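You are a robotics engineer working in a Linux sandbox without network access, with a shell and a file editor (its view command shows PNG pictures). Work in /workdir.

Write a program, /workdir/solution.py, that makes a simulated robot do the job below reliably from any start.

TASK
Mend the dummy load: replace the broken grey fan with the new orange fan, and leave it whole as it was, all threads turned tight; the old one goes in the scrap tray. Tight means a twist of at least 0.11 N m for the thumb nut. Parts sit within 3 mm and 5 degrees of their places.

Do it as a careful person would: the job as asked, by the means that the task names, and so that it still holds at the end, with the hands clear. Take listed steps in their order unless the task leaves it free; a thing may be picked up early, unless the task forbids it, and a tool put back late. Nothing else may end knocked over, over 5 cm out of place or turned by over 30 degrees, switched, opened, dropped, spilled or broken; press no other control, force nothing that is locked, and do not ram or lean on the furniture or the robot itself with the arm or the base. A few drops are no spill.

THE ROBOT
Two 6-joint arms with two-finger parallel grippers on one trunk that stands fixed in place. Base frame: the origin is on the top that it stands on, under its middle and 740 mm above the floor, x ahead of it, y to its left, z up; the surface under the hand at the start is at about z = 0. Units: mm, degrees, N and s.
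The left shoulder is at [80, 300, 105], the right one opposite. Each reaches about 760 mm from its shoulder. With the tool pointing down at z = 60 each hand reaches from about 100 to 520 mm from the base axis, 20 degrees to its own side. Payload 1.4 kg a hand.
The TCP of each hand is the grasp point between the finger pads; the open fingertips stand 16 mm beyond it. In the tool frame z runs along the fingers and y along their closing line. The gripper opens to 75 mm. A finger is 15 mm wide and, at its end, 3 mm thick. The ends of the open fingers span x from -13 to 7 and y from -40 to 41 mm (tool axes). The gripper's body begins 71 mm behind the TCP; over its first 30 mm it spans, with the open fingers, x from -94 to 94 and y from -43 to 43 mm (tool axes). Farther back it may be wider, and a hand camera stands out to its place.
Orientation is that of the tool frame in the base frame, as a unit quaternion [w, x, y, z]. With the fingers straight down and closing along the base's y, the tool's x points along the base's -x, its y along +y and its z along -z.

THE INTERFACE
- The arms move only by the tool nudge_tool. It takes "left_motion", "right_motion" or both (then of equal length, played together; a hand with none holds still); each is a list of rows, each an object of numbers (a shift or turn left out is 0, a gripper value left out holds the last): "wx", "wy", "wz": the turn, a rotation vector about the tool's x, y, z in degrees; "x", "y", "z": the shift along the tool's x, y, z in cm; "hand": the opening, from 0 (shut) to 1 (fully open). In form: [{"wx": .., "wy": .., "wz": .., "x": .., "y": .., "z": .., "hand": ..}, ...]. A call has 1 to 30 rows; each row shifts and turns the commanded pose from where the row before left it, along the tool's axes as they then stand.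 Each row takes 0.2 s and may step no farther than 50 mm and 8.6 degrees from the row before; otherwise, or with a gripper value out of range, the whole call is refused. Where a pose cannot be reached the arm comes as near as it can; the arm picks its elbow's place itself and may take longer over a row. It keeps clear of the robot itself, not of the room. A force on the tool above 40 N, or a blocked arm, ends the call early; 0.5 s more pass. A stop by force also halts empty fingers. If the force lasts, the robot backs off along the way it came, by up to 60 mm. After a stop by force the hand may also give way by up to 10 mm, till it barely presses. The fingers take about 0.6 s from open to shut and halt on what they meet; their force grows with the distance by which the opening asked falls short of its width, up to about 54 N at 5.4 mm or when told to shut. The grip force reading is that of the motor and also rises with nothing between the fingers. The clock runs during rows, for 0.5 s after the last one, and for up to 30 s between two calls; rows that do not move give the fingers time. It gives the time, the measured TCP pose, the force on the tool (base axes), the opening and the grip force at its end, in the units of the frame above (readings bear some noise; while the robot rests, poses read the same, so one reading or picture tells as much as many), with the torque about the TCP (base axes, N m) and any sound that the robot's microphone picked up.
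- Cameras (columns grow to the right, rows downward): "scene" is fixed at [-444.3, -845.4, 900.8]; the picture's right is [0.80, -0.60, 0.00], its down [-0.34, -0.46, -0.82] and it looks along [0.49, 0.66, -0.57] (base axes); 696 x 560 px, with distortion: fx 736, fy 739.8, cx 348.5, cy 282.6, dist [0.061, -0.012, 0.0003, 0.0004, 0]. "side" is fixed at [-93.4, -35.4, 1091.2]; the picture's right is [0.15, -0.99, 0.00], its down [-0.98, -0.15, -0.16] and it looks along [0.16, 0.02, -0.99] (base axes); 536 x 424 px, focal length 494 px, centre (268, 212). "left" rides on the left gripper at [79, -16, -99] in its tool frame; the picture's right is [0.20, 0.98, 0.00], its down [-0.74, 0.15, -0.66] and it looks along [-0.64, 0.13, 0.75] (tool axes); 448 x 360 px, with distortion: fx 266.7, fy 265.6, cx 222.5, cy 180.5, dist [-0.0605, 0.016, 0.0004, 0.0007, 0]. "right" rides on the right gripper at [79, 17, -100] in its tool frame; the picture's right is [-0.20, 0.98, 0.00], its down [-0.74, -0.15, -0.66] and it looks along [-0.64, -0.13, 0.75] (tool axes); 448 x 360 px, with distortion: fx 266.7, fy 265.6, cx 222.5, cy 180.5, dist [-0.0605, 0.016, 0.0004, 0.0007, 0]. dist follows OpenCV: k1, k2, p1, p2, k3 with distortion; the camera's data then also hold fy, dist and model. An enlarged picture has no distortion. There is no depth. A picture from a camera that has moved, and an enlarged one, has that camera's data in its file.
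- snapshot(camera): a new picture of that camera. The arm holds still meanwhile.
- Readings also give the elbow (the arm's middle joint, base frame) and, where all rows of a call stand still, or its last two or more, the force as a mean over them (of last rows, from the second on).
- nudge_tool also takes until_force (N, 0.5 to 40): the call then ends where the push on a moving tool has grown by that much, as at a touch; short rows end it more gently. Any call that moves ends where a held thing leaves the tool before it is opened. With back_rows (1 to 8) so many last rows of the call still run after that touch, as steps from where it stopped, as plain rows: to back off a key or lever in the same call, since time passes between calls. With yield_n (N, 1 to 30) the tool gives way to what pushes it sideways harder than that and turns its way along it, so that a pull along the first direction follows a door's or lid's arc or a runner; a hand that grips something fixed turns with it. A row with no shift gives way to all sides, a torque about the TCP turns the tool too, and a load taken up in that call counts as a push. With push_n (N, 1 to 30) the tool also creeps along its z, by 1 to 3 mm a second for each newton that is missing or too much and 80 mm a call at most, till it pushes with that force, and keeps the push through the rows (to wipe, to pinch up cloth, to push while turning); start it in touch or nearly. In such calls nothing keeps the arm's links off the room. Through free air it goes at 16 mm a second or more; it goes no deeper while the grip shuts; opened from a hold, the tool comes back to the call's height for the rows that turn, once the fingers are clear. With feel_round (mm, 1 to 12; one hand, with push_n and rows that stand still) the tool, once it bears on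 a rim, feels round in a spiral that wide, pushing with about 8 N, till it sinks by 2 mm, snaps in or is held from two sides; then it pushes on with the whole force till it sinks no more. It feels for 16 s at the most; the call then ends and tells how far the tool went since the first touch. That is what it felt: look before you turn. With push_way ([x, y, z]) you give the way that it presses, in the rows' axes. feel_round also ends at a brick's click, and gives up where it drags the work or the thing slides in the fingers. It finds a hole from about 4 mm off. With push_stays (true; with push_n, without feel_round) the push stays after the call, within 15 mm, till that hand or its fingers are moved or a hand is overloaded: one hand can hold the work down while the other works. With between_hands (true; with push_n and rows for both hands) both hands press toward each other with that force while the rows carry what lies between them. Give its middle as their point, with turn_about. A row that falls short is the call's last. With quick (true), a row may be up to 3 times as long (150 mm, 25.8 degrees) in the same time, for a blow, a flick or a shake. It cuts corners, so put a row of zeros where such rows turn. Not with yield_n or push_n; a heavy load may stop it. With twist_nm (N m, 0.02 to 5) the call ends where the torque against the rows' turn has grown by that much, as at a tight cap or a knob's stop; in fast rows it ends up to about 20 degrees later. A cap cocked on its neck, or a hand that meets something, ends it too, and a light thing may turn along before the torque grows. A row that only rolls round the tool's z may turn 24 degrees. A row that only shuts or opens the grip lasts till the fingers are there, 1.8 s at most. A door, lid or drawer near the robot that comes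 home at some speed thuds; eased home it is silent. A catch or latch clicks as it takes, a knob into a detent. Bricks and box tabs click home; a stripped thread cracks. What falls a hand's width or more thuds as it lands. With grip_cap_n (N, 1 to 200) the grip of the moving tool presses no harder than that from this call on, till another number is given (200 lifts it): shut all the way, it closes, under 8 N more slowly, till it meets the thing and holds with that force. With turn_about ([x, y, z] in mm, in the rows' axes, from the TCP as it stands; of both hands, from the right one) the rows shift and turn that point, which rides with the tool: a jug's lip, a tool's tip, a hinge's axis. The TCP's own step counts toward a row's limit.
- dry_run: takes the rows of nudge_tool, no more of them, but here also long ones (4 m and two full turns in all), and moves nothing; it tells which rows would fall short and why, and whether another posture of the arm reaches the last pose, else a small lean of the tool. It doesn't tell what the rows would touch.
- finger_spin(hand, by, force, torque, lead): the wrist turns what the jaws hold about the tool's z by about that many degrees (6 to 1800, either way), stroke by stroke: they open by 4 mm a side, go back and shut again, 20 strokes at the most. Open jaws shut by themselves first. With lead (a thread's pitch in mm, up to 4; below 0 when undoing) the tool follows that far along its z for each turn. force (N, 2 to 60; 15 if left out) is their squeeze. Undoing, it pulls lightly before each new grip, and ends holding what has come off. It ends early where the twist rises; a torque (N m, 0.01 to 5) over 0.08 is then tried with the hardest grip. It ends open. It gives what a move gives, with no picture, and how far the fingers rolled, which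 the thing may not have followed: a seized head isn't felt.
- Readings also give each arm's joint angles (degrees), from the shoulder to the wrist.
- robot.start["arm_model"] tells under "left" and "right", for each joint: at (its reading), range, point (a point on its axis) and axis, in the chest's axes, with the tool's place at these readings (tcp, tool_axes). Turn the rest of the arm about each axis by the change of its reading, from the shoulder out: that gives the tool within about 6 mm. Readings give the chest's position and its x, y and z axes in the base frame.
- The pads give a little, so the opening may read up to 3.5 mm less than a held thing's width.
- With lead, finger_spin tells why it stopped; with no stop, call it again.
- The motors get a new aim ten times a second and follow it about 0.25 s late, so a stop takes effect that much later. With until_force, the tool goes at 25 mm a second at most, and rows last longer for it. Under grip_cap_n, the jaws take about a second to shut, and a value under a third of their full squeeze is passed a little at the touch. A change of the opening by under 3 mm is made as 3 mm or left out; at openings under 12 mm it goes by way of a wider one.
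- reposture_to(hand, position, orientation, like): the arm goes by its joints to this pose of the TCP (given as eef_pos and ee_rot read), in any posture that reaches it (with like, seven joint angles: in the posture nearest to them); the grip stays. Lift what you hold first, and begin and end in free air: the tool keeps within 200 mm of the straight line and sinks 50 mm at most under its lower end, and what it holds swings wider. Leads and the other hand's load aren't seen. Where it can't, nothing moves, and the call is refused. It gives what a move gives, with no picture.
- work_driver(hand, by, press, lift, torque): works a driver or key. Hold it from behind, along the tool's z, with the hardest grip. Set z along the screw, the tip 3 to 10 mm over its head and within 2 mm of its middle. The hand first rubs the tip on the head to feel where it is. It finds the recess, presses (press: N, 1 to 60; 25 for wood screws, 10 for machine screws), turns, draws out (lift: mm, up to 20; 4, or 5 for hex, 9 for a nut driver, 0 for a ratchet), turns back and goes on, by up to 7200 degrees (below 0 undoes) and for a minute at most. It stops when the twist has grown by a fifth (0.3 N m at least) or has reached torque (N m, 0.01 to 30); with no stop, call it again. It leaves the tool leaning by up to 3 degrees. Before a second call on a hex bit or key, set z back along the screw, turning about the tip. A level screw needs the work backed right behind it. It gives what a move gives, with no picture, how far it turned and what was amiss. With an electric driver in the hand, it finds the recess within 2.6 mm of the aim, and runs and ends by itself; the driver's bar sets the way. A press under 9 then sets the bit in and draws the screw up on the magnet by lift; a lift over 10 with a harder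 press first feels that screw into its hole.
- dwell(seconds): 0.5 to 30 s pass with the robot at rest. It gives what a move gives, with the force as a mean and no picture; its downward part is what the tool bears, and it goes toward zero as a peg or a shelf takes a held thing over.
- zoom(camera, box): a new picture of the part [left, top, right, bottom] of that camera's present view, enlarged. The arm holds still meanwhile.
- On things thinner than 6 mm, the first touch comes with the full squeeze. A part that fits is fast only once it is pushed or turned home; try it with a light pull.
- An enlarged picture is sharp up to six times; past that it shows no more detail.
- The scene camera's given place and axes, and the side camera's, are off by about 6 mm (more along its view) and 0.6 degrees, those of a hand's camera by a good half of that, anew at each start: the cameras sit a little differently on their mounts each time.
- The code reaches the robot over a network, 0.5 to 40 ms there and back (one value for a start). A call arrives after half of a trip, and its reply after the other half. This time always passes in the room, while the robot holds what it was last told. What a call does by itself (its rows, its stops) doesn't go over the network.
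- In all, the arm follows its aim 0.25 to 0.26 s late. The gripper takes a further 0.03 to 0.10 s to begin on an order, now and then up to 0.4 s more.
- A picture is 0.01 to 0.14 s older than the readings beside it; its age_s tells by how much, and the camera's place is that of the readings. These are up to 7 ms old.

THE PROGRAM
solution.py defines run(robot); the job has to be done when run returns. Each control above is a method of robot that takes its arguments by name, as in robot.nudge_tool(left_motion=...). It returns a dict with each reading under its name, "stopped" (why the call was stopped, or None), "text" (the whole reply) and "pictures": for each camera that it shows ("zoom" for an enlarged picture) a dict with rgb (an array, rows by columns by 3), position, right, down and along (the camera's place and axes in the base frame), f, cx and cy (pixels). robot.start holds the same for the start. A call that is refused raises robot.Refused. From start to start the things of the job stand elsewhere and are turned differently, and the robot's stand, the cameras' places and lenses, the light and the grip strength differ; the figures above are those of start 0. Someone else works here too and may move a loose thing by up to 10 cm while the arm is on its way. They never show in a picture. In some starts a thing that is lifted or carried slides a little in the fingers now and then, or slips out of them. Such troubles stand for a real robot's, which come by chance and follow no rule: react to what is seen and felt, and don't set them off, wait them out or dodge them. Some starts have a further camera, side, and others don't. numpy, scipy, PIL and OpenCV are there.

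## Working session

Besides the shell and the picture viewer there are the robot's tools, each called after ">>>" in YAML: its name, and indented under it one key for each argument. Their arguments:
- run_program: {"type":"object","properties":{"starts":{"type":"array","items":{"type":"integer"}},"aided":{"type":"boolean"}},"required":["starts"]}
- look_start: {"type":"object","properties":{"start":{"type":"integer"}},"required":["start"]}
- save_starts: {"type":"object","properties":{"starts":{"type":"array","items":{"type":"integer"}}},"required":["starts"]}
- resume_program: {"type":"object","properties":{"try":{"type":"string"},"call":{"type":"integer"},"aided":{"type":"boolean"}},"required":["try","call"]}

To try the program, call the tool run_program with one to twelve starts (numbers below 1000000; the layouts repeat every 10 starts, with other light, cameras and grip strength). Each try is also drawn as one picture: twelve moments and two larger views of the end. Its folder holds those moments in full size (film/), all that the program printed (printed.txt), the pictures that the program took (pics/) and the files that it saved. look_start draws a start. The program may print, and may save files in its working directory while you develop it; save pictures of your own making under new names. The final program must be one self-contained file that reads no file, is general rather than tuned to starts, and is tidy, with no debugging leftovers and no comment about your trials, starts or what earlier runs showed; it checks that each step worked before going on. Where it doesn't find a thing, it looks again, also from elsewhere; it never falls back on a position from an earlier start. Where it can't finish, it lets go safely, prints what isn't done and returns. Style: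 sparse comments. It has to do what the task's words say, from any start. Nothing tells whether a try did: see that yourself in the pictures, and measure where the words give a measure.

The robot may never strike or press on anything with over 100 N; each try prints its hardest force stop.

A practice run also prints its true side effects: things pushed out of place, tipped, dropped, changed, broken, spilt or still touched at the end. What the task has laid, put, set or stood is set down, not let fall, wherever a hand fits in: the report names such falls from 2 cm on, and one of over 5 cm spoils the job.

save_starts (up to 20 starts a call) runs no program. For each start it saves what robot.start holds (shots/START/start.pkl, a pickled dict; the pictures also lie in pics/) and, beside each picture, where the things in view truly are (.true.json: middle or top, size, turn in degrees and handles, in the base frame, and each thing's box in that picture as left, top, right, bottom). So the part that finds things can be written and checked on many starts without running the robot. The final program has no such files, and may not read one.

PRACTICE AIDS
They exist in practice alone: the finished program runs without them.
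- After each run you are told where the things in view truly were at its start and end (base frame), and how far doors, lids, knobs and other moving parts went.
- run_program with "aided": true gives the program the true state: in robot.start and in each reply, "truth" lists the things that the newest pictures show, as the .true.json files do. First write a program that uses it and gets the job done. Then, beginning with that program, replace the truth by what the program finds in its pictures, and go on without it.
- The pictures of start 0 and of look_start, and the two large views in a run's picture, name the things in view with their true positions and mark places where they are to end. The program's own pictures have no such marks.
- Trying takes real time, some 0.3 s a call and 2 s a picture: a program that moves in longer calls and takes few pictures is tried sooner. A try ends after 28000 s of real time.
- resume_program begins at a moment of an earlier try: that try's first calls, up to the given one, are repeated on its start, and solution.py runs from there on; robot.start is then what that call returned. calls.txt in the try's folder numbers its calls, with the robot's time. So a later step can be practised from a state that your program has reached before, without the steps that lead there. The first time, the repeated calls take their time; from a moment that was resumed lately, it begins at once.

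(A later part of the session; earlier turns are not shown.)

```bash
cd /workdir; cat dev/p0_head.py dev/p1_vision.py dev/p2_models.py
```

```text
"""Replaces the fan of the dummy load.

The fixed cameras tell roughly where things are. Every grasp and every fit is then guided by the hand's
camera: edge models of the parts are fitted to its pictures, which gives their poses relative to the fingers.
Lengths are in mm, angles in degrees, poses are 4x4 matrices in the base frame.
"""
import itertools

import cv2
import numpy as np
from scipy.spatial import ConvexHull
from scipy.spatial.transform import Rotation

norm = np.linalg.norm
UP = np.array([0.0, 0.0, 1.0])


class Trouble(Exception):
    pass


class NoWay(Trouble):
    pass


class Lost(Trouble):
    def __init__(self, thing):
        super().__init__(f"the {thing.name} is not where it was")
        self.thing = thing


# ---------------------------------------------------------------- geometry

def rot(w):
    return cv2.Rodrigues(np.radians(np.asarray(w, float)))[0]


def rotvec(R):
    return np.degrees(Rotation.from_matrix(R[..., :3, :3]).as_rotvec())


def pose(p=(0, 0, 0), R=None):
    T = np.eye(4)
    T[:3, 3] = p
    if R is not None:
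        T[:3, :3] = R
    return T


def flat(x, y, z=0.0, yaw=0.0):
    return pose((x, y, z), rot((0, 0, yaw)))


def down(x, y, z, yaw=0.0):
    return pose((x, y, z), rot((0, 0, yaw)) @ np.diag([-1.0, 1.0, -1.0]))


def inv(T):
    return pose(-T[:3, :3].T @ T[:3, 3], T[:3, :3].T)


def apply(T, P):
    return np.asarray(P, float) @ T[:3, :3].T + T[:3, 3]


def shifted(T, d):
    return pose(d) @ T


def raised(T, z):
    return shifted(T, (0, 0, z))


def turned(T, w, about):
    R = rot(w)
    return pose(about - R @ about, R) @ T


def gap(A, B):
    """Shift and turn that lead from pose A to pose B."""
    return np.concatenate([B[..., :3, 3] - A[..., :3, 3], rotvec(B[..., :3, :3] @ A[..., :3, :3].swapaxes(-1, -2))], -1)


def yaw_of(T):
    return np.degrees(np.arctan2(T[1, 0] - T[0, 1], T[0, 0] + T[1, 1]))


def tilt_of(T):
    return np.degrees(np.arccos(np.clip(T[2, 2], -1, 1)))


def wrap(a, period=360.0):
    return (a + period / 2) % period - period / 2


def unit(v):
    return v / np.maximum(norm(v, axis=-1, keepdims=True), 1e-9)


def nearest_rotation(M):
    u, _, v = np.linalg.svd(M)
    return u @ v


# ---------------------------------------------------------------- pictures and edge models

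class Picture:
    def __init__(self, data):
        self.rgb = np.asarray(data["rgb"], np.float32)
        self.size = np.array(self.rgb.shape[1::-1])
        axes = np.array([data["right"], data["down"], data["along"]]).T
        self.T = pose(data["position"], nearest_rotation(axes))
        self.f = np.array([data["f"], data.get("fy", data["f"])])
        self.c = np.array([data["cx"], data["cy"]]) - 0.5
        self.dist = np.array(data.get("dist", np.zeros(5)), float)
        self.smooth = cv2.GaussianBlur(self.rgb, (0, 0), 0.7)

    @property
    def eye(self):
        return self.T[:3, 3]

    def depth(self, P):
        return (P - self.eye) @ self.T[:3, 2]

    def project(self, P):
        Q = (np.asarray(P, float) - self.eye) @ self.T[:3, :3]
        x, y = np.moveaxis(np.clip(Q[..., :2] / np.maximum(Q[..., 2:], 1.0), -3, 3), -1, 0)
        k1, k2, p1, p2, k3 = self.dist
        r2 = np.minimum(x * x + y * y, 2.0)
        k = 1 + r2 * (k1 + r2 * (k2 + r2 * k3))
        return np.stack([x * k + 2 * p1 * x * y + p2 * (r2 + 2 * x * x),
                         y * k + 2 * p2 * x * y + p1 * (r2 + 2 * y * y)], -1) * self.f + self.c

    def ray(self, uv):
        q = ((np.asarray(uv, float) - self.c) / self.f).reshape(-1, 1, 2)
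        q = cv2.undistortPoints(q, np.eye(3), self.dist).reshape(-1, 2)
        return unit(np.c_[q, np.ones(len(q))] @ self.T[:3, :3].T).reshape(np.shape(uv)[:-1] + (3,))

    def at_height(self, uv, z):
        d = self.ray(uv)
        return self.eye + d * (z - self.eye[2]) / np.minimum(d[..., 2:], -1e-3)

    def inside(self, uv, margin=2):
        return np.all((uv >= margin) & (uv <= self.size - 1 - margin), -1)

    def colours(self, uv, image=None):
        m = np.asarray(uv, np.float32).reshape(len(uv), -1, 2)
        image = self.smooth if image is None else image
        out = cv2.remap(image, m, None, cv2.INTER_LINEAR, borderMode=cv2.BORDER_REPLICATE)
        return out.reshape(np.shape(uv)[:-1] + image.shape[2:])


class Solid:
    """A convex body, given by its corner points."""

    def __init__(self, points):
        self.points = np.asarray(points, float)
        self.planes = np.unique(ConvexHull(self.points).equations.round(5), axis=0)

    def crossed(self, eye, P, far=1.0, grow=0.0):
        """Which of the sight lines from eye to P (up to far times that length) pass through the body."""
        slope = (P - eye) @ self.planes[:, :3].T
        slope[np.abs(slope) < 1e-9] = 1e-9
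        t = (grow - self.planes[:, 3] - self.planes[:, :3] @ eye) / slope
        enter = np.where(slope < 0, t, 0).max(1)
        return enter < np.minimum(np.where(slope > 0, t, np.inf).min(1), far)

    def outline(self, eye, step):
        """Points on the silhouette, with its direction and the way inward."""
        middle = self.points.mean(0)
        w = unit(middle - eye)
        u = unit(np.cross(w, (0.31, 0.83, 0.46)))
        d = self.points - eye
        flatten = np.c_[d @ u, d @ np.cross(w, u)] / np.maximum(d @ w, 1.0)[:, None]
        a = self.points[cv2.convexHull((1000 * flatten).astype(np.float32), returnPoints=False)[:, 0]]
        e = np.roll(a, -1, 0) - a
        length = np.maximum(norm(e, axis=1), 1e-9)
        end = np.cumsum(length)
        s = np.arange(step / 2, end[-1], step)
        i = np.searchsorted(end, s)
        P = a[i] + e[i] * (1 - (end[i] - s) / length[i])[:, None]
        return P, unit(e[i]), unit(middle - P)


def box(x, y, z):
    return Solid(list(itertools.product(x, y, z)))


def circle(x, y, z, r, n):
    a = (np.arange(n) + 0.5) * 2 * np.pi / n
    return np.c_[x + r * np.cos(a), y + r * np.sin(a), np.full(n, float(z))]


def lathe(x, y, profile, n=32):
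    return Solid(np.vstack([circle(x, y, z, r, n) for r, z in profile]))


# How the colour changes across an edge, going inward; the shorter the vector, the more any change will do.
BRIGHT = (0.58, 0.58, 0.58)
DARK = (-0.58, -0.58, -0.58)
WARM = (0.75, 0.0, -0.66)
BRASSY = (0.45, 0.0, -0.4)
REDDER = (0.85, -0.37, -0.37)
GREENER = (-0.75, 0.1, -0.65)
ANY = (0.0, 0.0, 0.0)


class Model:
    def __init__(self, centre=(0, 0, 0)):
        self.centre = np.array(centre, float)
        self.solids, self.outlines, self.see_through = [], [], []
        self.marks = np.zeros((0, 16))

    @property
    def points(self):
        return np.vstack([s.points for s in self.solids])

    def body(self, solid, colour=None, step=3.0, weight=1.0, union=()):
        self.solids.append(solid)
        if colour is not None:
            self.outlines.append((solid, colour, step, weight, union))
        return solid

    def mark(self, P, along, inward, colour, weight=1.0, wall=0):
        """wall: 1 or -1 where a wall below the edge faces inward or outward; the edge counts while that is hidden."""
        columns = [np.broadcast_to(v, P.shape) for v in (P, along, inward, colour)]
        self.marks = np.vstack([self.marks, np.c_[np.hstack(columns), np.full(len(P), weight), wall * columns[2]]])

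    def line(self, a, b, inward, colour, step=3.0, weight=1.0, wall=0):
        a, b = np.array(a, float), np.array(b, float)
        n = max(1, round(norm(b - a) / step))
        self.mark(a + np.outer((np.arange(n) + 0.5) / n, b - a), unit(b - a), inward, colour, weight, wall)

    def rectangle(self, x, y, z, colour, step=3.0, weight=1.0, wall=0):
        for i, sign in ((0, 1), (1, -1)):
            self.line((x[0], y[i], z), (x[1], y[i], z), (0, sign, 0), colour, step, weight, wall)
            self.line((x[i], y[0], z), (x[i], y[1], z), (sign, 0, 0), colour, step, weight, wall)

    def ring(self, x, y, z, r, colour, n, weight=1.0, wall=0):
        P = circle(x, y, z, r, n)
        inward = unit((x, y, z) - P)
        self.mark(P, np.cross(inward, UP), inward, colour, weight, wall)

    def plus(self, other, T):
        """This model with another one standing at T."""
        both = Model(self.centre)
        moved = {s: Solid(apply(T, s.points)) for s in other.solids}
        both.solids = self.solids + list(moved.values())
        both.see_through = self.see_through + [moved[s] for s in other.see_through]
        both.outlines = self.outlines + [(moved[s], c, step, w, [moved[u] for u in union])
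                                         for s, c, step, w, union in other.outlines]
        m, R = other.marks, T[:3, :3].T
        both.marks = np.vstack([self.marks, np.c_[apply(T, m[:, :3]), m[:, 3:6] @ R, m[:, 6:9] @ R, m[:, 9:13],
                                                 m[:, 13:] @ R]])
        return both

    def edges(self, X, eye, others=()):
        """The edge points that are in sight: place, direction, way inward, colour change, weight."""
        e = apply(inv(X), eye)
        rows = [self.marks[np.sum(self.marks[:, 13:] * unit(e - self.marks[:, :3]), 1) < 0.05, :13]]
        for solid, colour, step, weight, union in self.outlines:
            P, along, inward = solid.outline(e, step)
            free = np.ones(len(P), bool)
            for s in union:
                if s is not solid:
                    free &= ~s.crossed(e, P, np.inf, 0.3)
            rows.append(np.c_[P, along, inward, np.tile((*colour, weight), (len(P), 1))][free])
        E = np.vstack(rows)
        for s in self.solids:
            hidden = s.crossed(e, E[:, :3], 1.0, -0.25)
            if s in self.see_through:
                hidden &= (E[:, :3] @ s.planes[:, :3].T + s.planes[:, 3]).max(1) > -0.2
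            E = E[~hidden]
        for model, Y in others:
            Z = inv(Y) @ X
            for s in model.solids:
                E = E[~s.crossed(apply(Z, e), apply(Z, E[:, :3]), 1.0, 1.0)]
        return E


def in_picture(pic, E, X, margin=2):
    """The edge points that lie in the picture, their pixels and their inward normals there."""
    P = apply(X, E[:, :3])
    uv = pic.project(P)
    t = pic.project(P + 0.2 * E[:, 3:6] @ X[:3, :3].T) - uv
    n = unit(t[:, ::-1] * (1, -1))
    n *= np.where(np.sum(n * (pic.project(P + 0.2 * E[:, 6:9] @ X[:3, :3].T) - uv), 1) < 0, -1, 1)[:, None]
    keep = pic.inside(uv, margin) & (pic.depth(P) > 20) & (norm(t, axis=1) * pic.depth(P) > 0.03 * pic.f[0])
    return E[keep], uv[keep], n[keep]


def response(change, colour):
    return np.sum(change * colour, -1) + 0.7 * (1 - norm(colour, axis=-1)).clip(0) * norm(change, axis=-1)


def find_edges(pic, E, uv, n, reach):
    """Seeks each edge along its normal: how far off it lies, and how clear it is (0 to 1)."""
    s = np.arange(-np.ceil(reach) - 2, np.ceil(reach) + 2.1, 0.5)
    line = uv[:, None] + s[:, None] * n[:, None]
    side = (n[:, ::-1] * (1, -1))[:, None]
    profile = sum(pic.colours(line + k * side) for k in (-1.2, 0, 1.2)) / 3
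    r = response(profile[:, 4:] - profile[:, :-4], E[:, None, 9:12])
    s = s[2:-2]
    peak = (r[:, 1:-1] >= r[:, :-2]) & (r[:, 1:-1] > r[:, 2:])
    merit = np.where(peak, np.sqrt(np.maximum(r[:, 1:-1], 0)) * np.exp(-0.7 * (s[1:-1] / reach) ** 2), 0)
    i, k = np.arange(len(E)), merit.argmax(1) + 1
    a, b, c = r[i, k - 1], r[i, k], r[i, k + 1]
    offset = s[k] + 0.25 * np.clip((a - c) / np.minimum(a - 2 * b + c, -1e-6), -2, 2)
    return offset, np.where(merit.max(1) > 0, np.clip((b - 3.0) / 12.0, 0, 1), 0)


class Fit:
    """A model's pose X, the share of its edges that were found there, and the covariance of shift and turn."""

    def __init__(self, X, share=0.0, count=0, cov=None):
        self.X, self.share, self.count = X, share, count
        self.cov = np.eye(6) * 1e4 if cov is None else cov


def fit(pics, model, X, spread, reaches=(4, 2.5, 1.5, 1.0), others=(), prior=None):
    """Fits the model to pictures taken from one place. spread: the prior's covariance; reaches in mm."""
    prior = X if prior is None else prior
    prior_info = np.linalg.inv(spread if np.ndim(spread) == 2 else np.diag(np.square(spread)))
    at = pose(model.centre)
    for reach in reaches:
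        seen = model.edges(X, pics[0].eye, others)
        scale = max(pics[0].depth(apply(X, model.centre)), 50.0)
        found = []
        for pic in pics:
            E, uv, n = in_picture(pic, seen, X)
            if len(E):
                px = max(reach * pic.f[0] / scale, 1.5)
                offset, clear = find_edges(pic, E, uv, n, px)
                found.append((pic, E, uv + offset[:, None] * n, n, clear, px))
        count = sum(len(f[1]) for f in found)
        if count < 8:
            return Fit(X)
        for _ in range(4):
            H, g = prior_info.copy(), prior_info @ gap(X @ at, prior @ at)
            centre, good, total = apply(X, model.centre), 0.0, 0.0
            for pic, E, target, n, clear, px in found:
                P = apply(X, E[:, :3])
                uv = pic.project(P)
                G = np.stack([np.sum((pic.project(P + 0.1 * d) - uv) * n, 1) * 10 for d in np.eye(3)], 1)
                J = np.c_[G, np.radians(np.cross(P - centre, G))]
                r = np.sum((target - uv) * n, 1)
                fine = np.hypot(0.5, 0.12 * pic.f[0] / scale)
                sigma = max(fine, 0.25 * px)
                w = 0.5 * E[:, 12] * clear / (1 + (r / sigma) ** 2) ** 2 / sigma ** 2
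                H += (J.T * w) @ J
                g += (J.T * w) @ r
                good += np.sum(E[:, 12] * np.minimum(2 * clear, 1) * np.exp(-0.25 * (r / fine) ** 2))
                total += E[:, 12].sum()
            d = np.linalg.solve(H, g)
            X = shifted(turned(X, d[3:], centre), d[:3])
    return Fit(X, good / total, count, np.linalg.inv(H))


def sweep(pic, model, poses, radius, others=(), keep=3):
    """Slides the model, in each of the poses, over the picture by up to radius (mm); gives the best matches."""
    scale = pic.f[0] / max(pic.depth(apply(poses[0], model.centre)), 50.0)
    step = max(1.0, 0.8 * scale, radius * scale / 20)
    image = cv2.GaussianBlur(pic.rgb, (0, 0), 0.8 * step)
    gx, gy = (cv2.Sobel(image, cv2.CV_32F, *d, scale=step / 4) for d in ((1, 0), (0, 1)))
    gradient = np.concatenate([gx, gy], 2)
    k = int(radius * scale / step)
    grid = np.stack(np.meshgrid(np.arange(-k, k + 1), np.arange(-k, k + 1)), -1) * step
    matches = []
    for X in poses:
        E, uv, n = in_picture(pic, model.edges(X, pic.eye, others), X, -radius * scale / 2)
        if len(E) < 8:
            continue
        pick = np.linspace(0, len(E) - 1, min(len(E), 260)).astype(int)
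        E, uv, n = E[pick], uv[pick], n[pick].astype(np.float32)
        at = np.rint(uv[:, None] + grid.reshape(1, -1, 2)).astype(int)
        ok = pic.inside(at, 1)
        G = gradient[np.clip(at[..., 1], 0, pic.size[1] - 1), np.clip(at[..., 0], 0, pic.size[0] - 1)]
        nx, ny = n[:, :1, None], n[:, 1:, None]
        across = response(G[..., :3] * nx + G[..., 3:] * ny, E[:, None, 9:12].astype(np.float32))
        along = norm(G[..., 3:] * nx - G[..., :3] * ny, axis=-1)
        r = np.clip((across - 0.7 * along) / 14, 0, 1) * ok
        score = (E[:, 12] @ r / (0.7 * E[:, 12] @ ok + 0.3 * E[:, 12].sum())).reshape(grid.shape[:2]).astype(np.float32)
        peaks = np.argwhere(score >= cv2.dilate(score, np.ones((5, 5))))
        middle = uv.mean(0)
        for i, j in sorted(peaks, key=lambda p: -score[tuple(p)])[:keep]:
            matches.append((score[i, j], X, middle, middle + grid[i, j]))
    best = []
    for score, X, a, b in sorted(matches, key=lambda m: -m[0]):
        Y = turned(X, np.degrees(np.cross(pic.ray(a), pic.ray(b))), pic.eye)
        if all(norm(gap(Y, Z) / (4, 4, 4, 8, 8, 8)) > 1 for Z in best):
            best.append(Y)
        if len(best) == keep:
            break
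    return best


# ---------------------------------------------------------------- the parts

STUDS = ((25.0, 25.0), (-25.0, -25.0))
CORNERS = tuple(itertools.product((25.0, -25.0), repeat=2))
BOARD_TOP, SINK_TOP, FAN_TOP, GUARD_TOP, STUD_TOP = 13.5, 48.0, 73.0, 76.0, 82.0
THREAD, PITCH = 4.3, 0.7
TRAY_FLOOR = 4.0
FLOORS = (0, BOARD_TOP, SINK_TOP, FAN_TOP, GUARD_TOP, FAN_TOP + 15)
TWIST = 0.2


def load_model():
    m = Model((0, 0, 60))
    m.body(box((-85, 85), (-60, 60), (0, 7.5)))
    m.rectangle((-84.9, 84.9), (-59.9, 59.9), 7.5, (0.9, 0, 0.3), 6, 0.3)
    m.body(box((-75, 75), (-52, 52), (12.5, 13.5)), GREENER, 4)
    for y in (14, -6):
        m.body(box((-69.9, -48.2), (y - 4.45, y + 4.45), (13.5, 22.7)), BRIGHT, 4, 0.5)
    for y in (18, 0):
        m.body(lathe(60, y, ((5, 13.5), (5, 27.6)), 12))
        m.ring(60, y, 27.6, 3.5, BRIGHT, 8, 0.5)
    for x, y in itertools.product((-70, 70), (-47, 47)):
        m.ring(x, y, 14.9, 2.45, BRIGHT, 6, 0.5)
    m.body(box((-42, 42), (-30, 30), (13.5, SINK_TOP)))
    m.body(box((-11, 11), (-41.5, -30), (13.5, 48)))
    for x, y in STUDS:
        m.body(lathe(x, y, ((2, SINK_TOP), (2, STUD_TOP)), 8))
    return m


def guard_model():
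    m = Model((0, 0, 8))
    m.body(box((-30.1, 30.1), (-30.1, 30.1), (0, 3)), BRIGHT)
    m.body(lathe(0, 0, ((23, 3), (23, 15))))
    for x, y in CORNERS:
        m.ring(x, y, 3, 2.35, DARK, 8, 0.3)
    for inner, outer, n in ((5.0, 7.8, 12), (9.7, 12.3, 20), (14.2, 16.8, 28), (18.65, 21.0, 36)):
        m.ring(0, 0, 15, inner, BRIGHT, n - 4, 0.8, -1)
        m.ring(0, 0, 15, outer, DARK, n, 0.8, 1)
    return m


def nut_model():
    m = Model((0, 0, 18))
    pieces = [lathe(0, 0, ((9.2, 14.6), (10.18, 15), (10.18, 22.9), (9.28, 24)), 48),
              lathe(0, 0, ((5, 2), (5, 14.6))), lathe(0, 0, ((6.3, 0), (6.3, 2.2), (5, 3.4)))]
    for s in pieces:
        m.body(s, BRASSY, 1.5, 1.0, pieces)
    m.ring(0, 0, 24, 2.3, DARK, 12)
    m.ring(0, 0, 24, 9.3, ANY, 32)
    m.ring(0, 0, 0, 2.3, DARK, 16, 1.5)
    m.ring(0, 0, 0, 6.2, ANY, 20, 0.5)
    return m


def fan_model(orange):
    m = Model((0, 0, 15))
    frame, plug = box((-30, 30), (-30, 30), (0, 25)), box((-6.75, 6.75), (-36.9, -30), (0, 15))
    m.body(frame, DARK, 3, 1.0, (plug,))
    m.see_through.append(frame)
    m.body(plug, BRIGHT, 2, 1.0, (frame,))
    m.rectangle((-30, 30), (-30, 30), 25, ANY, 3, 0.5)
    for x, y in CORNERS:
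        m.ring(x, y, 24.1, 2.55, DARK, 10, 1.0, -1)
        m.ring(x, y, 25, 3.2, DARK, 10, 0.7, 1)
    if orange:
        m.ring(0, 0, 25, 28.2, WARM, 48, 0.7, 1)
        m.ring(0, 0, 21.7, 12.5, BRIGHT, 28, 1.0, -1)
        for k in range(7):
            R = rot((0, 0, 21.2 + k * 360 / 7))
            m.line(R @ (14, 0, 21.9), R @ (25, 1.7, 21.9), R @ (0, -1, 0), (0.9, 0.3, 0), 2.0)
    return m


def tray_model():
    m = Model((0, 0, 14))
    m.outlines.append((box((-70, 70), (-60, 60), (0, 28)), REDDER, 4, 1.0, ()))
    m.body(box((-70, 70), (-60, 60), (0, TRAY_FLOOR)))
    for sign in (1, -1):
        m.body(box((67 * sign, 70 * sign), (-60, 60), (0, 28)))
        m.body(box((-70, 70), (57 * sign, 60 * sign), (0, 28)))
    m.rectangle((-67, 67), (-57, 57), 28, DARK, 6, 0.5)
    return m


def leaflet_model():
    m = Model((0, 0, 100))
    m.body(Solid([(x, y, z) for x in (-210, 210) for y, z in ((-97, 0), (97, 0), (0, 265))]))
    return m


def stand_model(bases):
    m = Model((0, 0, 200))
    m.body(lathe(0, 0, ((56, 0), (56, 95)), 12))
    m.body(Solid(np.vstack([circle(0, 0, 90, 42, 12), circle(-160, 0, 600, 50, 12)])))
    for x, y in bases:
        m.body(box((x - 47, x + 47), (y - 111, y + 111), (0, 77)))
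    return m


def fingers_model(width):
    # z, front x, back x, inner y at the front and at the back, outer y
    levels = ((16, 5.9, -4, 0, 0, 2.65), (13.3, 6.4, -7.9, 0, 0, 3.0), (-10.9, 6.4, -26.4, 0, 0, 7.3),
              (-42, 6.9, -56.9, 1.5, 2.8, 19.7), (-66, 7, -95, 1.5, 3, 26))
    m = Model()
    for side in (1, -1):
        rings = [[(x, side * (width / 2 + y), z) for x, y in ((front, a), (front, out), (back, b), (back, out))]
                 for z, front, back, a, b, out in levels]
        pieces = [Solid(rings[0] + rings[1] + rings[2]), Solid(rings[2] + rings[3]), Solid(rings[3] + rings[4])]
        m.body(pieces[0], DARK, 1.0, 1.0, pieces)
        m.body(pieces[1], DARK, 2.0, 0.7, pieces)
        m.body(pieces[2])
    return m
```

```bash
cd /workdir; cat dev/p3_chain.py dev/p4_arm.py dev/p5_world.py
```

```text
# ---------------------------------------------------------------- arms

JOINTS = [0, 1, 3, 4, 5, 6]


class Chain:
    """An arm's kinematics. Joint angles and poses may come in stacks."""

    def __init__(self, model, chest):
        self.at = np.array(model["at"])[JOINTS]
        self.limits = np.array(model["range"])[JOINTS]
        self.points = np.array(model["point"])[JOINTS] + chest
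        self.axes = unit(np.array(model["axis"])[JOINTS])
        self.skews = np.cross(np.eye(3), self.axes[:, None])
        self.tool = pose(np.array(model["tcp"]) + chest, nearest_rotation(np.array(model["tool_axes"]).T))
        self.base = self.points[0, :2]

    def links(self, q):
        """The tool's pose, and the joints' axes and points."""
        angles = np.radians(q - self.at)[..., None, None]
        turns = np.eye(3) + np.sin(angles) * self.skews + (1 - np.cos(angles)) * (self.skews @ self.skews)
        T, axes, points = np.tile(np.eye(4), np.shape(q)[:-1] + (1, 1)), [], []
        for i in range(6):
            axes.append(T[..., :3, :3] @ self.axes[i])
            points.append(T[..., :3, :3] @ self.points[i] + T[..., :3, 3])
            T[..., :3, :3] = T[..., :3, :3] @ turns[..., i, :, :]
            T[..., :3, 3] = points[i] - T[..., :3, :3] @ self.points[i]
        return T @ self.tool, np.stack(axes, -2), np.stack(points, -2)

    def state(self, q):
        """The tool's pose and its Jacobian (per degree)."""
        T, axes, points = self.links(q)
        shifts = np.radians(np.cross(axes, T[..., None, :3, 3] - points))
        return T, np.concatenate([shifts, axes], -1).swapaxes(-1, -2)

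    def forward(self, q):
        return self.links(q)[0]

    def bearing(self, p):
        return np.degrees(np.arctan2(p[..., 1] - self.base[1], p[..., 0] - self.base[0]))

    def solve(self, T, q=None):
        """Joint angles for the pose, whatever the limits; NaN if the arm is too short."""
        if q is None:
            bearing = self.bearing(T[..., :3, 3])
            roll = wrap(np.degrees(np.arctan2(-T[..., 0, 1], T[..., 1, 1])) - bearing)
            q = np.stack(np.broadcast_arrays(bearing * self.axes[0, 2], 15, 90, 75, 90, roll * self.axes[5, 2]), -1)
        q = np.nan_to_num(np.array(q, float), nan=45)
        for _ in range(14):
            F, J = self.state(q)
            e = gap(F, T)
            solved = np.abs(e).max(-1, keepdims=True) < 0.005
            if solved.all():
                break
            Jt = J.swapaxes(-1, -2)
            d = np.linalg.solve(Jt @ J + 1e-4 * np.eye(6), Jt @ e[..., None])[..., 0]
            q += d * 25 / np.maximum(np.abs(d).max(-1, keepdims=True), 25)
        return np.where(solved, q, np.nan)

    def slack(self, q):
        """Degrees left to the nearest joint limit."""
        return np.nan_to_num(np.minimum(q - self.limits[:, 0], self.limits[:, 1] - q).min(-1), nan=-90)

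SHORT = "out of reach"


def carried_to(J, tool, point):
    """The tool's Jacobian, for a point that rides with the tool."""
    return np.vstack([J[:3] + np.radians(np.cross(J[3:].T, point - tool[:3, 3])).T, J[3:]])


class Arm:
    """One arm. Its true joint angles are the read ones plus offsets, which the cameras find out."""

    def __init__(self, robot, side):
        self.robot, self.side = robot, side
        start = robot.start
        self.chain = Chain(start["arm_model"][side], np.array(start["chest position"]))
        self.offset = np.zeros(6)
        # How far the aim has to lead each joint, upward and downward, before friction lets it move.
        self.lead = np.array([[0.4, 0.85, 0.9, 0.65, 0.72, 0.8], [0.4, 1.05, 1.0, 0.75, 0.72, 0.85]])
        self.aim = None
        self.held = None
        self.note(start)
        self.view = Picture(start["pictures"][side])
        self.mount = self.given = inv(self.read) @ self.view.T
        self.first = self.q
        self.calibrated = False

    def note(self, reply):
        w, x, y, z = reply[self.side + "_ee_rot"]
        self.reply = reply
        self.read = pose(reply[self.side + "_eef_pos"], Rotation.from_quat((x, y, z, w)).as_matrix())
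        self.width = reply[self.side + "_gripper_width"]
        q = np.array(reply[self.side + "_joint angles"])[JOINTS]
        F, J = self.chain.state(q)
        weight = np.array([25, 25, 25, 150, 150, 150])
        self.q = q + np.linalg.solve(J.T * weight @ J + 500 * np.eye(6), J.T * weight @ gap(F, self.read))
        return reply

    @property
    def joints(self):
        return self.q + self.offset

    @property
    def tool(self):
        return self.chain.forward(self.joints)

    def slack(self, q):
        return self.chain.slack(q - self.offset)

    def resync(self):
        """Sets the aim, which cannot be read, to where the arm is."""
        T = self.chain.forward(self.q)
        x, y, z, w = Rotation.from_matrix(T[:3, :3]).as_quat().tolist()
        self.aim = self.q.copy()
        self.note(self.robot.reposture_to(hand=self.side, position=T[:3, 3].tolist(), orientation=[w, x, y, z],
                                          like=self.reply[self.side + "_joint angles"]))

    def nudge(self, rows, **options):
        reply = self.note(self.robot.nudge_tool(**{self.side + "_motion": rows}, **options))
        stopped = reply["stopped"] or (SHORT if SHORT in reply["text"] else None)
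        if stopped or "push_n" in options:
            self.aim = None
        if self.held and (self.width < self.held.width - 6 or "left the tool" in (stopped or "")):
            raise Lost(self.release())
        return stopped

    def release(self):
        thing, self.held = self.held, None
        thing.X, thing.in_hand = self.tool @ thing.in_hand, None
        return thing

    def play(self, aims, still=0, width=None, **options):
        """Takes the aim through these joint angles, a row for each. Tells why it was stopped, if it was."""
        rows, A = [], self.chain.forward(self.aim)
        for q in aims:
            B = self.chain.forward(q)
            while True:
                d, w = (B[:3, 3] - A[:3, 3]) @ A[:3, :3], rotvec(inv(A) @ B)
                n = np.ceil(max(norm(d) / 48, norm(w) / (25 if options.get("quick") else 8.4), 1e-6))
                rows.append(dict(zip(("x", "y", "z", "wx", "wy", "wz"), (np.r_[d / 10, w] / n).tolist())))
                A = A @ pose(d / n, rot(w / n))
                if n == 1:
                    break
        rows += [{"x": 0.0} for _ in range(still)]
        if width is not None:
            rows[0]["hand"] = float(np.clip(width / 75, 0, 1))
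        if len(aims):
            self.aim = np.array(aims[-1])
        for i in range(0, len(rows), 30):
            stopped = self.nudge(rows[i:i + 30], **options)
            if stopped:
                return stopped

    def follow(self, path, still=1, **options):
        """Moves through true joint angles, the aim leading each joint by its friction."""
        if self.aim is None:
            self.resync()
        at, aim, aims, way = self.q.copy(), self.aim.copy(), [], np.zeros(6)
        for q in path:
            q = np.clip(q - self.offset, self.chain.limits[:, 0] + 1.1, self.chain.limits[:, 1] - 1.1)
            moves = np.abs(q - at) > 0.04
            way = np.where(moves, np.sign(q - at), way)
            at = np.where(moves, q, at)
            aim = np.where(moves, q + np.where(way > 0, self.lead[0], -self.lead[1]),
                           np.clip(aim, at - 0.8 * self.lead[1], at + 0.8 * self.lead[0]))
            aims.append(aim)
        return self.play(aims, still, **options)

    def line(self, T, step=20.0, start=None):
        """True joint angles along the straight way to a tool pose."""
        q = self.joints if start is None else start
        A = self.chain.forward(q)
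        e = gap(A, T)
        n = int(max(norm(e[:3]) / step, norm(e[3:]) / min(7.0, step / 2))) + 1
        path = []
        for k in np.arange(1, n + 1) / n:
            q = self.chain.solve(pose(A[:3, 3] + k * e[:3], rot(k * e[3:]) @ A[:3, :3]), q)
            if self.slack(q) < -2:
                raise Trouble("a place is out of the arm's reach")
            path.append(q)
        return path

    def go(self, T, step=20.0, **options):
        return self.follow(self.line(T, step), **options)

    def settle(self, T, within=(0.5, 0.5, 1.0, 0.6, 0.6, 0.6), point=(0, 0, 16), tries=5):
        """Brings a point of the tool close to its place at T, moving as few joints as will do."""
        within = np.array(within, float)
        subsets = [list(c) for n in range(1, 7) for c in itertools.combinations(range(6), n)]
        for attempt in range(tries + 1):
            tool, J = self.chain.state(self.joints)
            e = gap(tool @ pose(point), T @ pose(point)) / within
            if max(norm(e[:2]), abs(e[2]), norm(e[3:5]), abs(e[5])) < 1:
                return True
            if attempt == tries:
                return False
            J = carried_to(J, tool, apply(tool, point)) / within[:, None]
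            options = []
            for s in subsets:
                d = np.linalg.solve(J[:, s].T @ J[:, s] + 0.01 * np.eye(len(s)), J[:, s].T @ e)
                options.append((np.sum((J[:, s] @ d - e) ** 2) + np.sum((0.09 * J[:, s]) ** 2), s, d))
            _, s, d = min(options, key=lambda o: o[0])
            before, goal = self.q, self.joints
            goal[s] += d
            if np.abs(d).max() > 12 or self.follow([goal]):
                return False
            for j, step in zip(s, d):
                way = np.sign(step)
                if abs(step) > 0.04:
                    short = way * (goal[j] - self.joints[j])
                    stuck = way * (self.q[j] - before[j]) < 0.06
                    change = max(0.08, 0.6 * short) if stuck else 0.4 * short
                    self.lead[int(way < 0), j] = np.clip(self.lead[int(way < 0), j] + change, 0.25, 1.6)

    def grip(self, width, force=None):
        if self.aim is None:
            self.resync()
        self.play([], 1, width, **({} if force is None else {"grip_cap_n": force}))

    def balls(self, Q, width, held=None):
        """Balls (x, y, z, radius) that cover the arm, the hand and what it holds, for each row of joint angles."""
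        blade = [(x, y, z, r) for xs, y, z, r in (((-4, 4), 1.5, 13.5, 2.5), ((-10, -3, 3), 2, 7, 3.5),
                                                  ((-16, -7, 2), 3, -2, 4.5), ((-24, -12, 0), 4, -13, 6),
                                                  ((-36, -19, -2), 7, -28, 9), ((-55, -30, -6), 11, -48, 14),
                                                  ((-86,), 12, -72, 10))
                 for x in xs]
        hand = [(x, side * (width / 2 + y), z, r) for side in (1, -1) for x, y, z, r in blade]
        hand += [(x, y, -88, 18) for x in (-77, -44, -10) for y in (-30, 0, 30)]
        hand += [(-44, 0, z, 40) for z in (-125, -175, -225)] + [(*self.mount[:3, 3] + (5, 0, -8), 20), (35, 0, -125, 18)]
        if held:
            hand += [(*p, 0) for p in apply(held.in_hand, held.lattice)]
        hand = np.array(hand)
        T, _, joints = self.chain.links(Q)
        P = hand[:, :3] @ T[:, :3, :3].swapaxes(1, 2) + T[:, None, :3, 3]
        links = [joints[:, i] + k * (joints[:, i + 1] - joints[:, i]) for i in (1, 2, 3) for k in (0.25, 0.5, 0.75, 1)]
        radii = np.r_[hand[:, 3], np.full(len(links), 45.0)]
        return np.concatenate([P, np.stack(links, 1)], 1), radii

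    def folded(self, Q):
        """How far the hand is from its own upper arm, which is thickest at the shoulder."""
        P, radii = self.balls(Q, 75)
        joints = self.chain.links(Q)[2]
        P, bone = P[:, :-12] - joints[:, None, 1], (joints[:, 2] - joints[:, 1])[:, None]
        along = np.clip(np.sum(P * bone, -1) / np.sum(bone * bone, -1), 0, 1)
        apart = np.minimum(norm(P - along[..., None] * bone, axis=-1) - 50, norm(P, axis=-1) - 73)
        return (apart - radii[:-12]).min(1)

    # The hand's camera

    def picture(self, points=None, margin=0.0):
        """A new picture, enlarged to hold the points with a margin (mm) if any are given."""
        for _ in range(4):
            self.view.T = self.tool @ self.mount
            pic = photograph(self.robot, self.side, self.view, points, margin)
            say('crept', norm(pic.eye - (self.read @ self.given)[:3, 3]))
            if norm(pic.eye - (self.read @ self.given)[:3, 3]) < 2:
                break
            self.note(self.robot.dwell(seconds=0.5))
        pic.T = self.view.T
        return pic

    def calibrate(self):
        """Finds how the camera sits on the hand from where it sees the fingers."""
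        nominal, fingers = self.mount, fingers_model(self.width)
        pics = [self.picture(), self.picture(apply(self.tool, [(0, -48, 10), (0, 48, 10), (0, 0, -25)]), 8)]
        pics[0].T = pics[1].T
        fits = [fit(pics, fingers, X, [3] * 3 + [0.3] * 3, (4, 3, 2, 1), prior=self.tool)
                for X in sweep(pics[0], fingers, [self.tool], 12)]
        best = max(fits, key=lambda f: f.share)
        if best.share > 0.6:
            self.mount, self.calibrated = inv(best.X) @ self.tool @ nominal, True
        return best.share

    def in_the_way(self):
        things = [(fingers_model(self.width), self.tool)]
        return things + ([(self.held.model, self.tool @ self.held.in_hand)] if self.held else [])


def photograph(robot, camera, view, points=None, margin=0.0):
    if points is None:
        return Picture(robot.snapshot(camera=camera)["pictures"][camera])
    points = np.asarray(points, float)
    uv = np.clip(view.project(points), 0, view.size)
    pad = margin * view.f[0] / max(view.depth(points).mean(), 50.0)
    low, high = np.maximum(uv.min(0) - pad, 0), np.minimum(uv.max(0) + pad, view.size)
    half = view.size / 2 * np.clip(((high - low) / view.size).max(), 1 / 6, 1)
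    middle = np.clip((low + high) / 2, half, view.size - half)
    corners = np.clip(np.rint([middle - half, middle + half]), 0, view.size).astype(int)
    return Picture(robot.zoom(camera=camera, box=corners.ravel().tolist())["pictures"]["zoom"])


# ---------------------------------------------------------------- where things are

class Eyes:
    """Measures poses with the hand cameras, and learns the arms' joint offsets from them (a Kalman filter)."""

    PLAY = np.diag(np.square([0.15, 0.2, 0.2, 0.2, 0.15, 0.2]))
    PLANAR = [0, 1, 5]

    def __init__(self, arms):
        self.arms = arms
        self.P = np.diag([1.5 ** 2] * 12 + [15.0 ** 2, 15.0 ** 2, 5.0 ** 2])
        self.anchor = None

    def move_anchor(self, X, doubt):
        self.anchor = np.array([X[0, 3], X[1, 3], yaw_of(X)])
        self.P[12:], self.P[:, 12:] = 0, 0
        self.P[12:, 12:] = np.diag(np.square([doubt[0], doubt[0], doubt[1]]))

    def match(self, pics, model, guess, spread, others, least=0.55):
        """Fits the model near the guess; where that is poor, it is sought over the whole range of doubt."""
        deviation = np.sqrt(np.diag(spread))
        reach, turn = 2.5 * deviation[:3].max(), 2.0 * deviation[5]
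        best = Fit(guess)
        if reach < 6:
            best = fit(pics, model, guess, spread, (3, 2, 1.5, 1), others)
        if best.share < least + 0.15:
            centre, n = apply(guess, model.centre), int(min(turn, 180) / 4)
            poses = [turned(guess, (0, 0, 4 * k), centre) for k in range(-n, n + 1)]
            for X in sweep(pics[0], model, poses, max(reach, 8), others, 4):
                for coarse in ((), (12, 8, 6)) if reach > 12 else ((),):
                    f = fit(pics, model, X, spread, (*coarse, 4, 3, 2, 1.5, 1), others, guess)
                    best = max(best, f, key=lambda f: f.share)
        return best

    def measure(self, arm, model, guess, doubt=None, alike=(), least=0.55, height=0.6, lean=0.25, others=()):
        """The pose of a model that stands near the guess; doubt: mm and degrees, None for the anchor.
        alike: turns that leave it looking nearly the same, and have to be ruled out. height, lean: doubt about these."""
        tool, J = arm.chain.state(arm.joints)
        centre = apply(guess, model.centre)
        J = carried_to(J, tool, centre)
        k = 6 * self.arms.index(arm)
        H = np.zeros((6, 15))
        H[:, k:k + 6] = -J
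        S = J @ self.PLAY @ J.T + np.diag(np.square([0.4, 0.4, height, lean, lean, 0.25]))
        if doubt is None:
            H[self.PLANAR, 12:] = np.eye(3)
        else:
            S[self.PLANAR, self.PLANAR] += np.square([doubt[0], doubt[0], doubt[1]])
        S += H @ self.P @ H.T
        pics = [arm.picture(apply(guess, model.points), 4 + 2.5 * np.sqrt(S.diagonal()[:2].max()))]
        tool, others = arm.tool, [*arm.in_the_way(), *others]
        f = self.match(pics, model, guess, S, others, least)
        for turn, X in [(flat(0, 0, 0, a), f.X) for a in alike]:
            other = fit(pics, model, X @ turn, S, (3, 2, 1.5, 1), others)
            say('alike', f.share, other.share)
            if other.share > f.share + 0.01:
                f = other
        guess = min([guess @ flat(0, 0, 0, a) for a in (0, *alike)], key=lambda G: norm(gap(G, f.X)[3:]))
        if f.share < least:
            return None
        e = gap(guess @ pose(model.centre), f.X @ pose(model.centre))
        K = self.P @ H.T @ np.linalg.inv(S)
        d = K @ e
        if e @ np.linalg.solve(S, e) < 40 and (doubt or abs(wrap(yaw_of(guess) - self.anchor[2])) < 45):
            self.P -= K @ (S - f.cov) @ K.T
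            for i, a in enumerate(self.arms):
                a.offset = a.offset + d[6 * i:6 * i + 6]
            self.anchor += d[12:]
        elif doubt is None:
            self.move_anchor(f.X, (2, 1))
        return arm.tool @ inv(tool) @ f.X

    def in_hand(self, arm, doubt=(1.5, 3.0), least=0.5):
        """Measures anew how the held thing sits in the fingers; gives the picture, or None if it isn't there."""
        thing = arm.held
        pic = arm.picture(apply(arm.tool @ thing.in_hand, thing.model.points), 4 + 2 * doubt[0])
        tool = arm.tool
        guess = tool @ thing.in_hand
        spread = np.diag(np.square([doubt[0]] * 3 + [doubt[1]] * 3))
        f = self.match([pic], thing.model, guess, spread, arm.in_the_way()[:1], least)
        if f.share < least:
            return None
        thing.in_hand = inv(tool) @ f.X
        return pic
```

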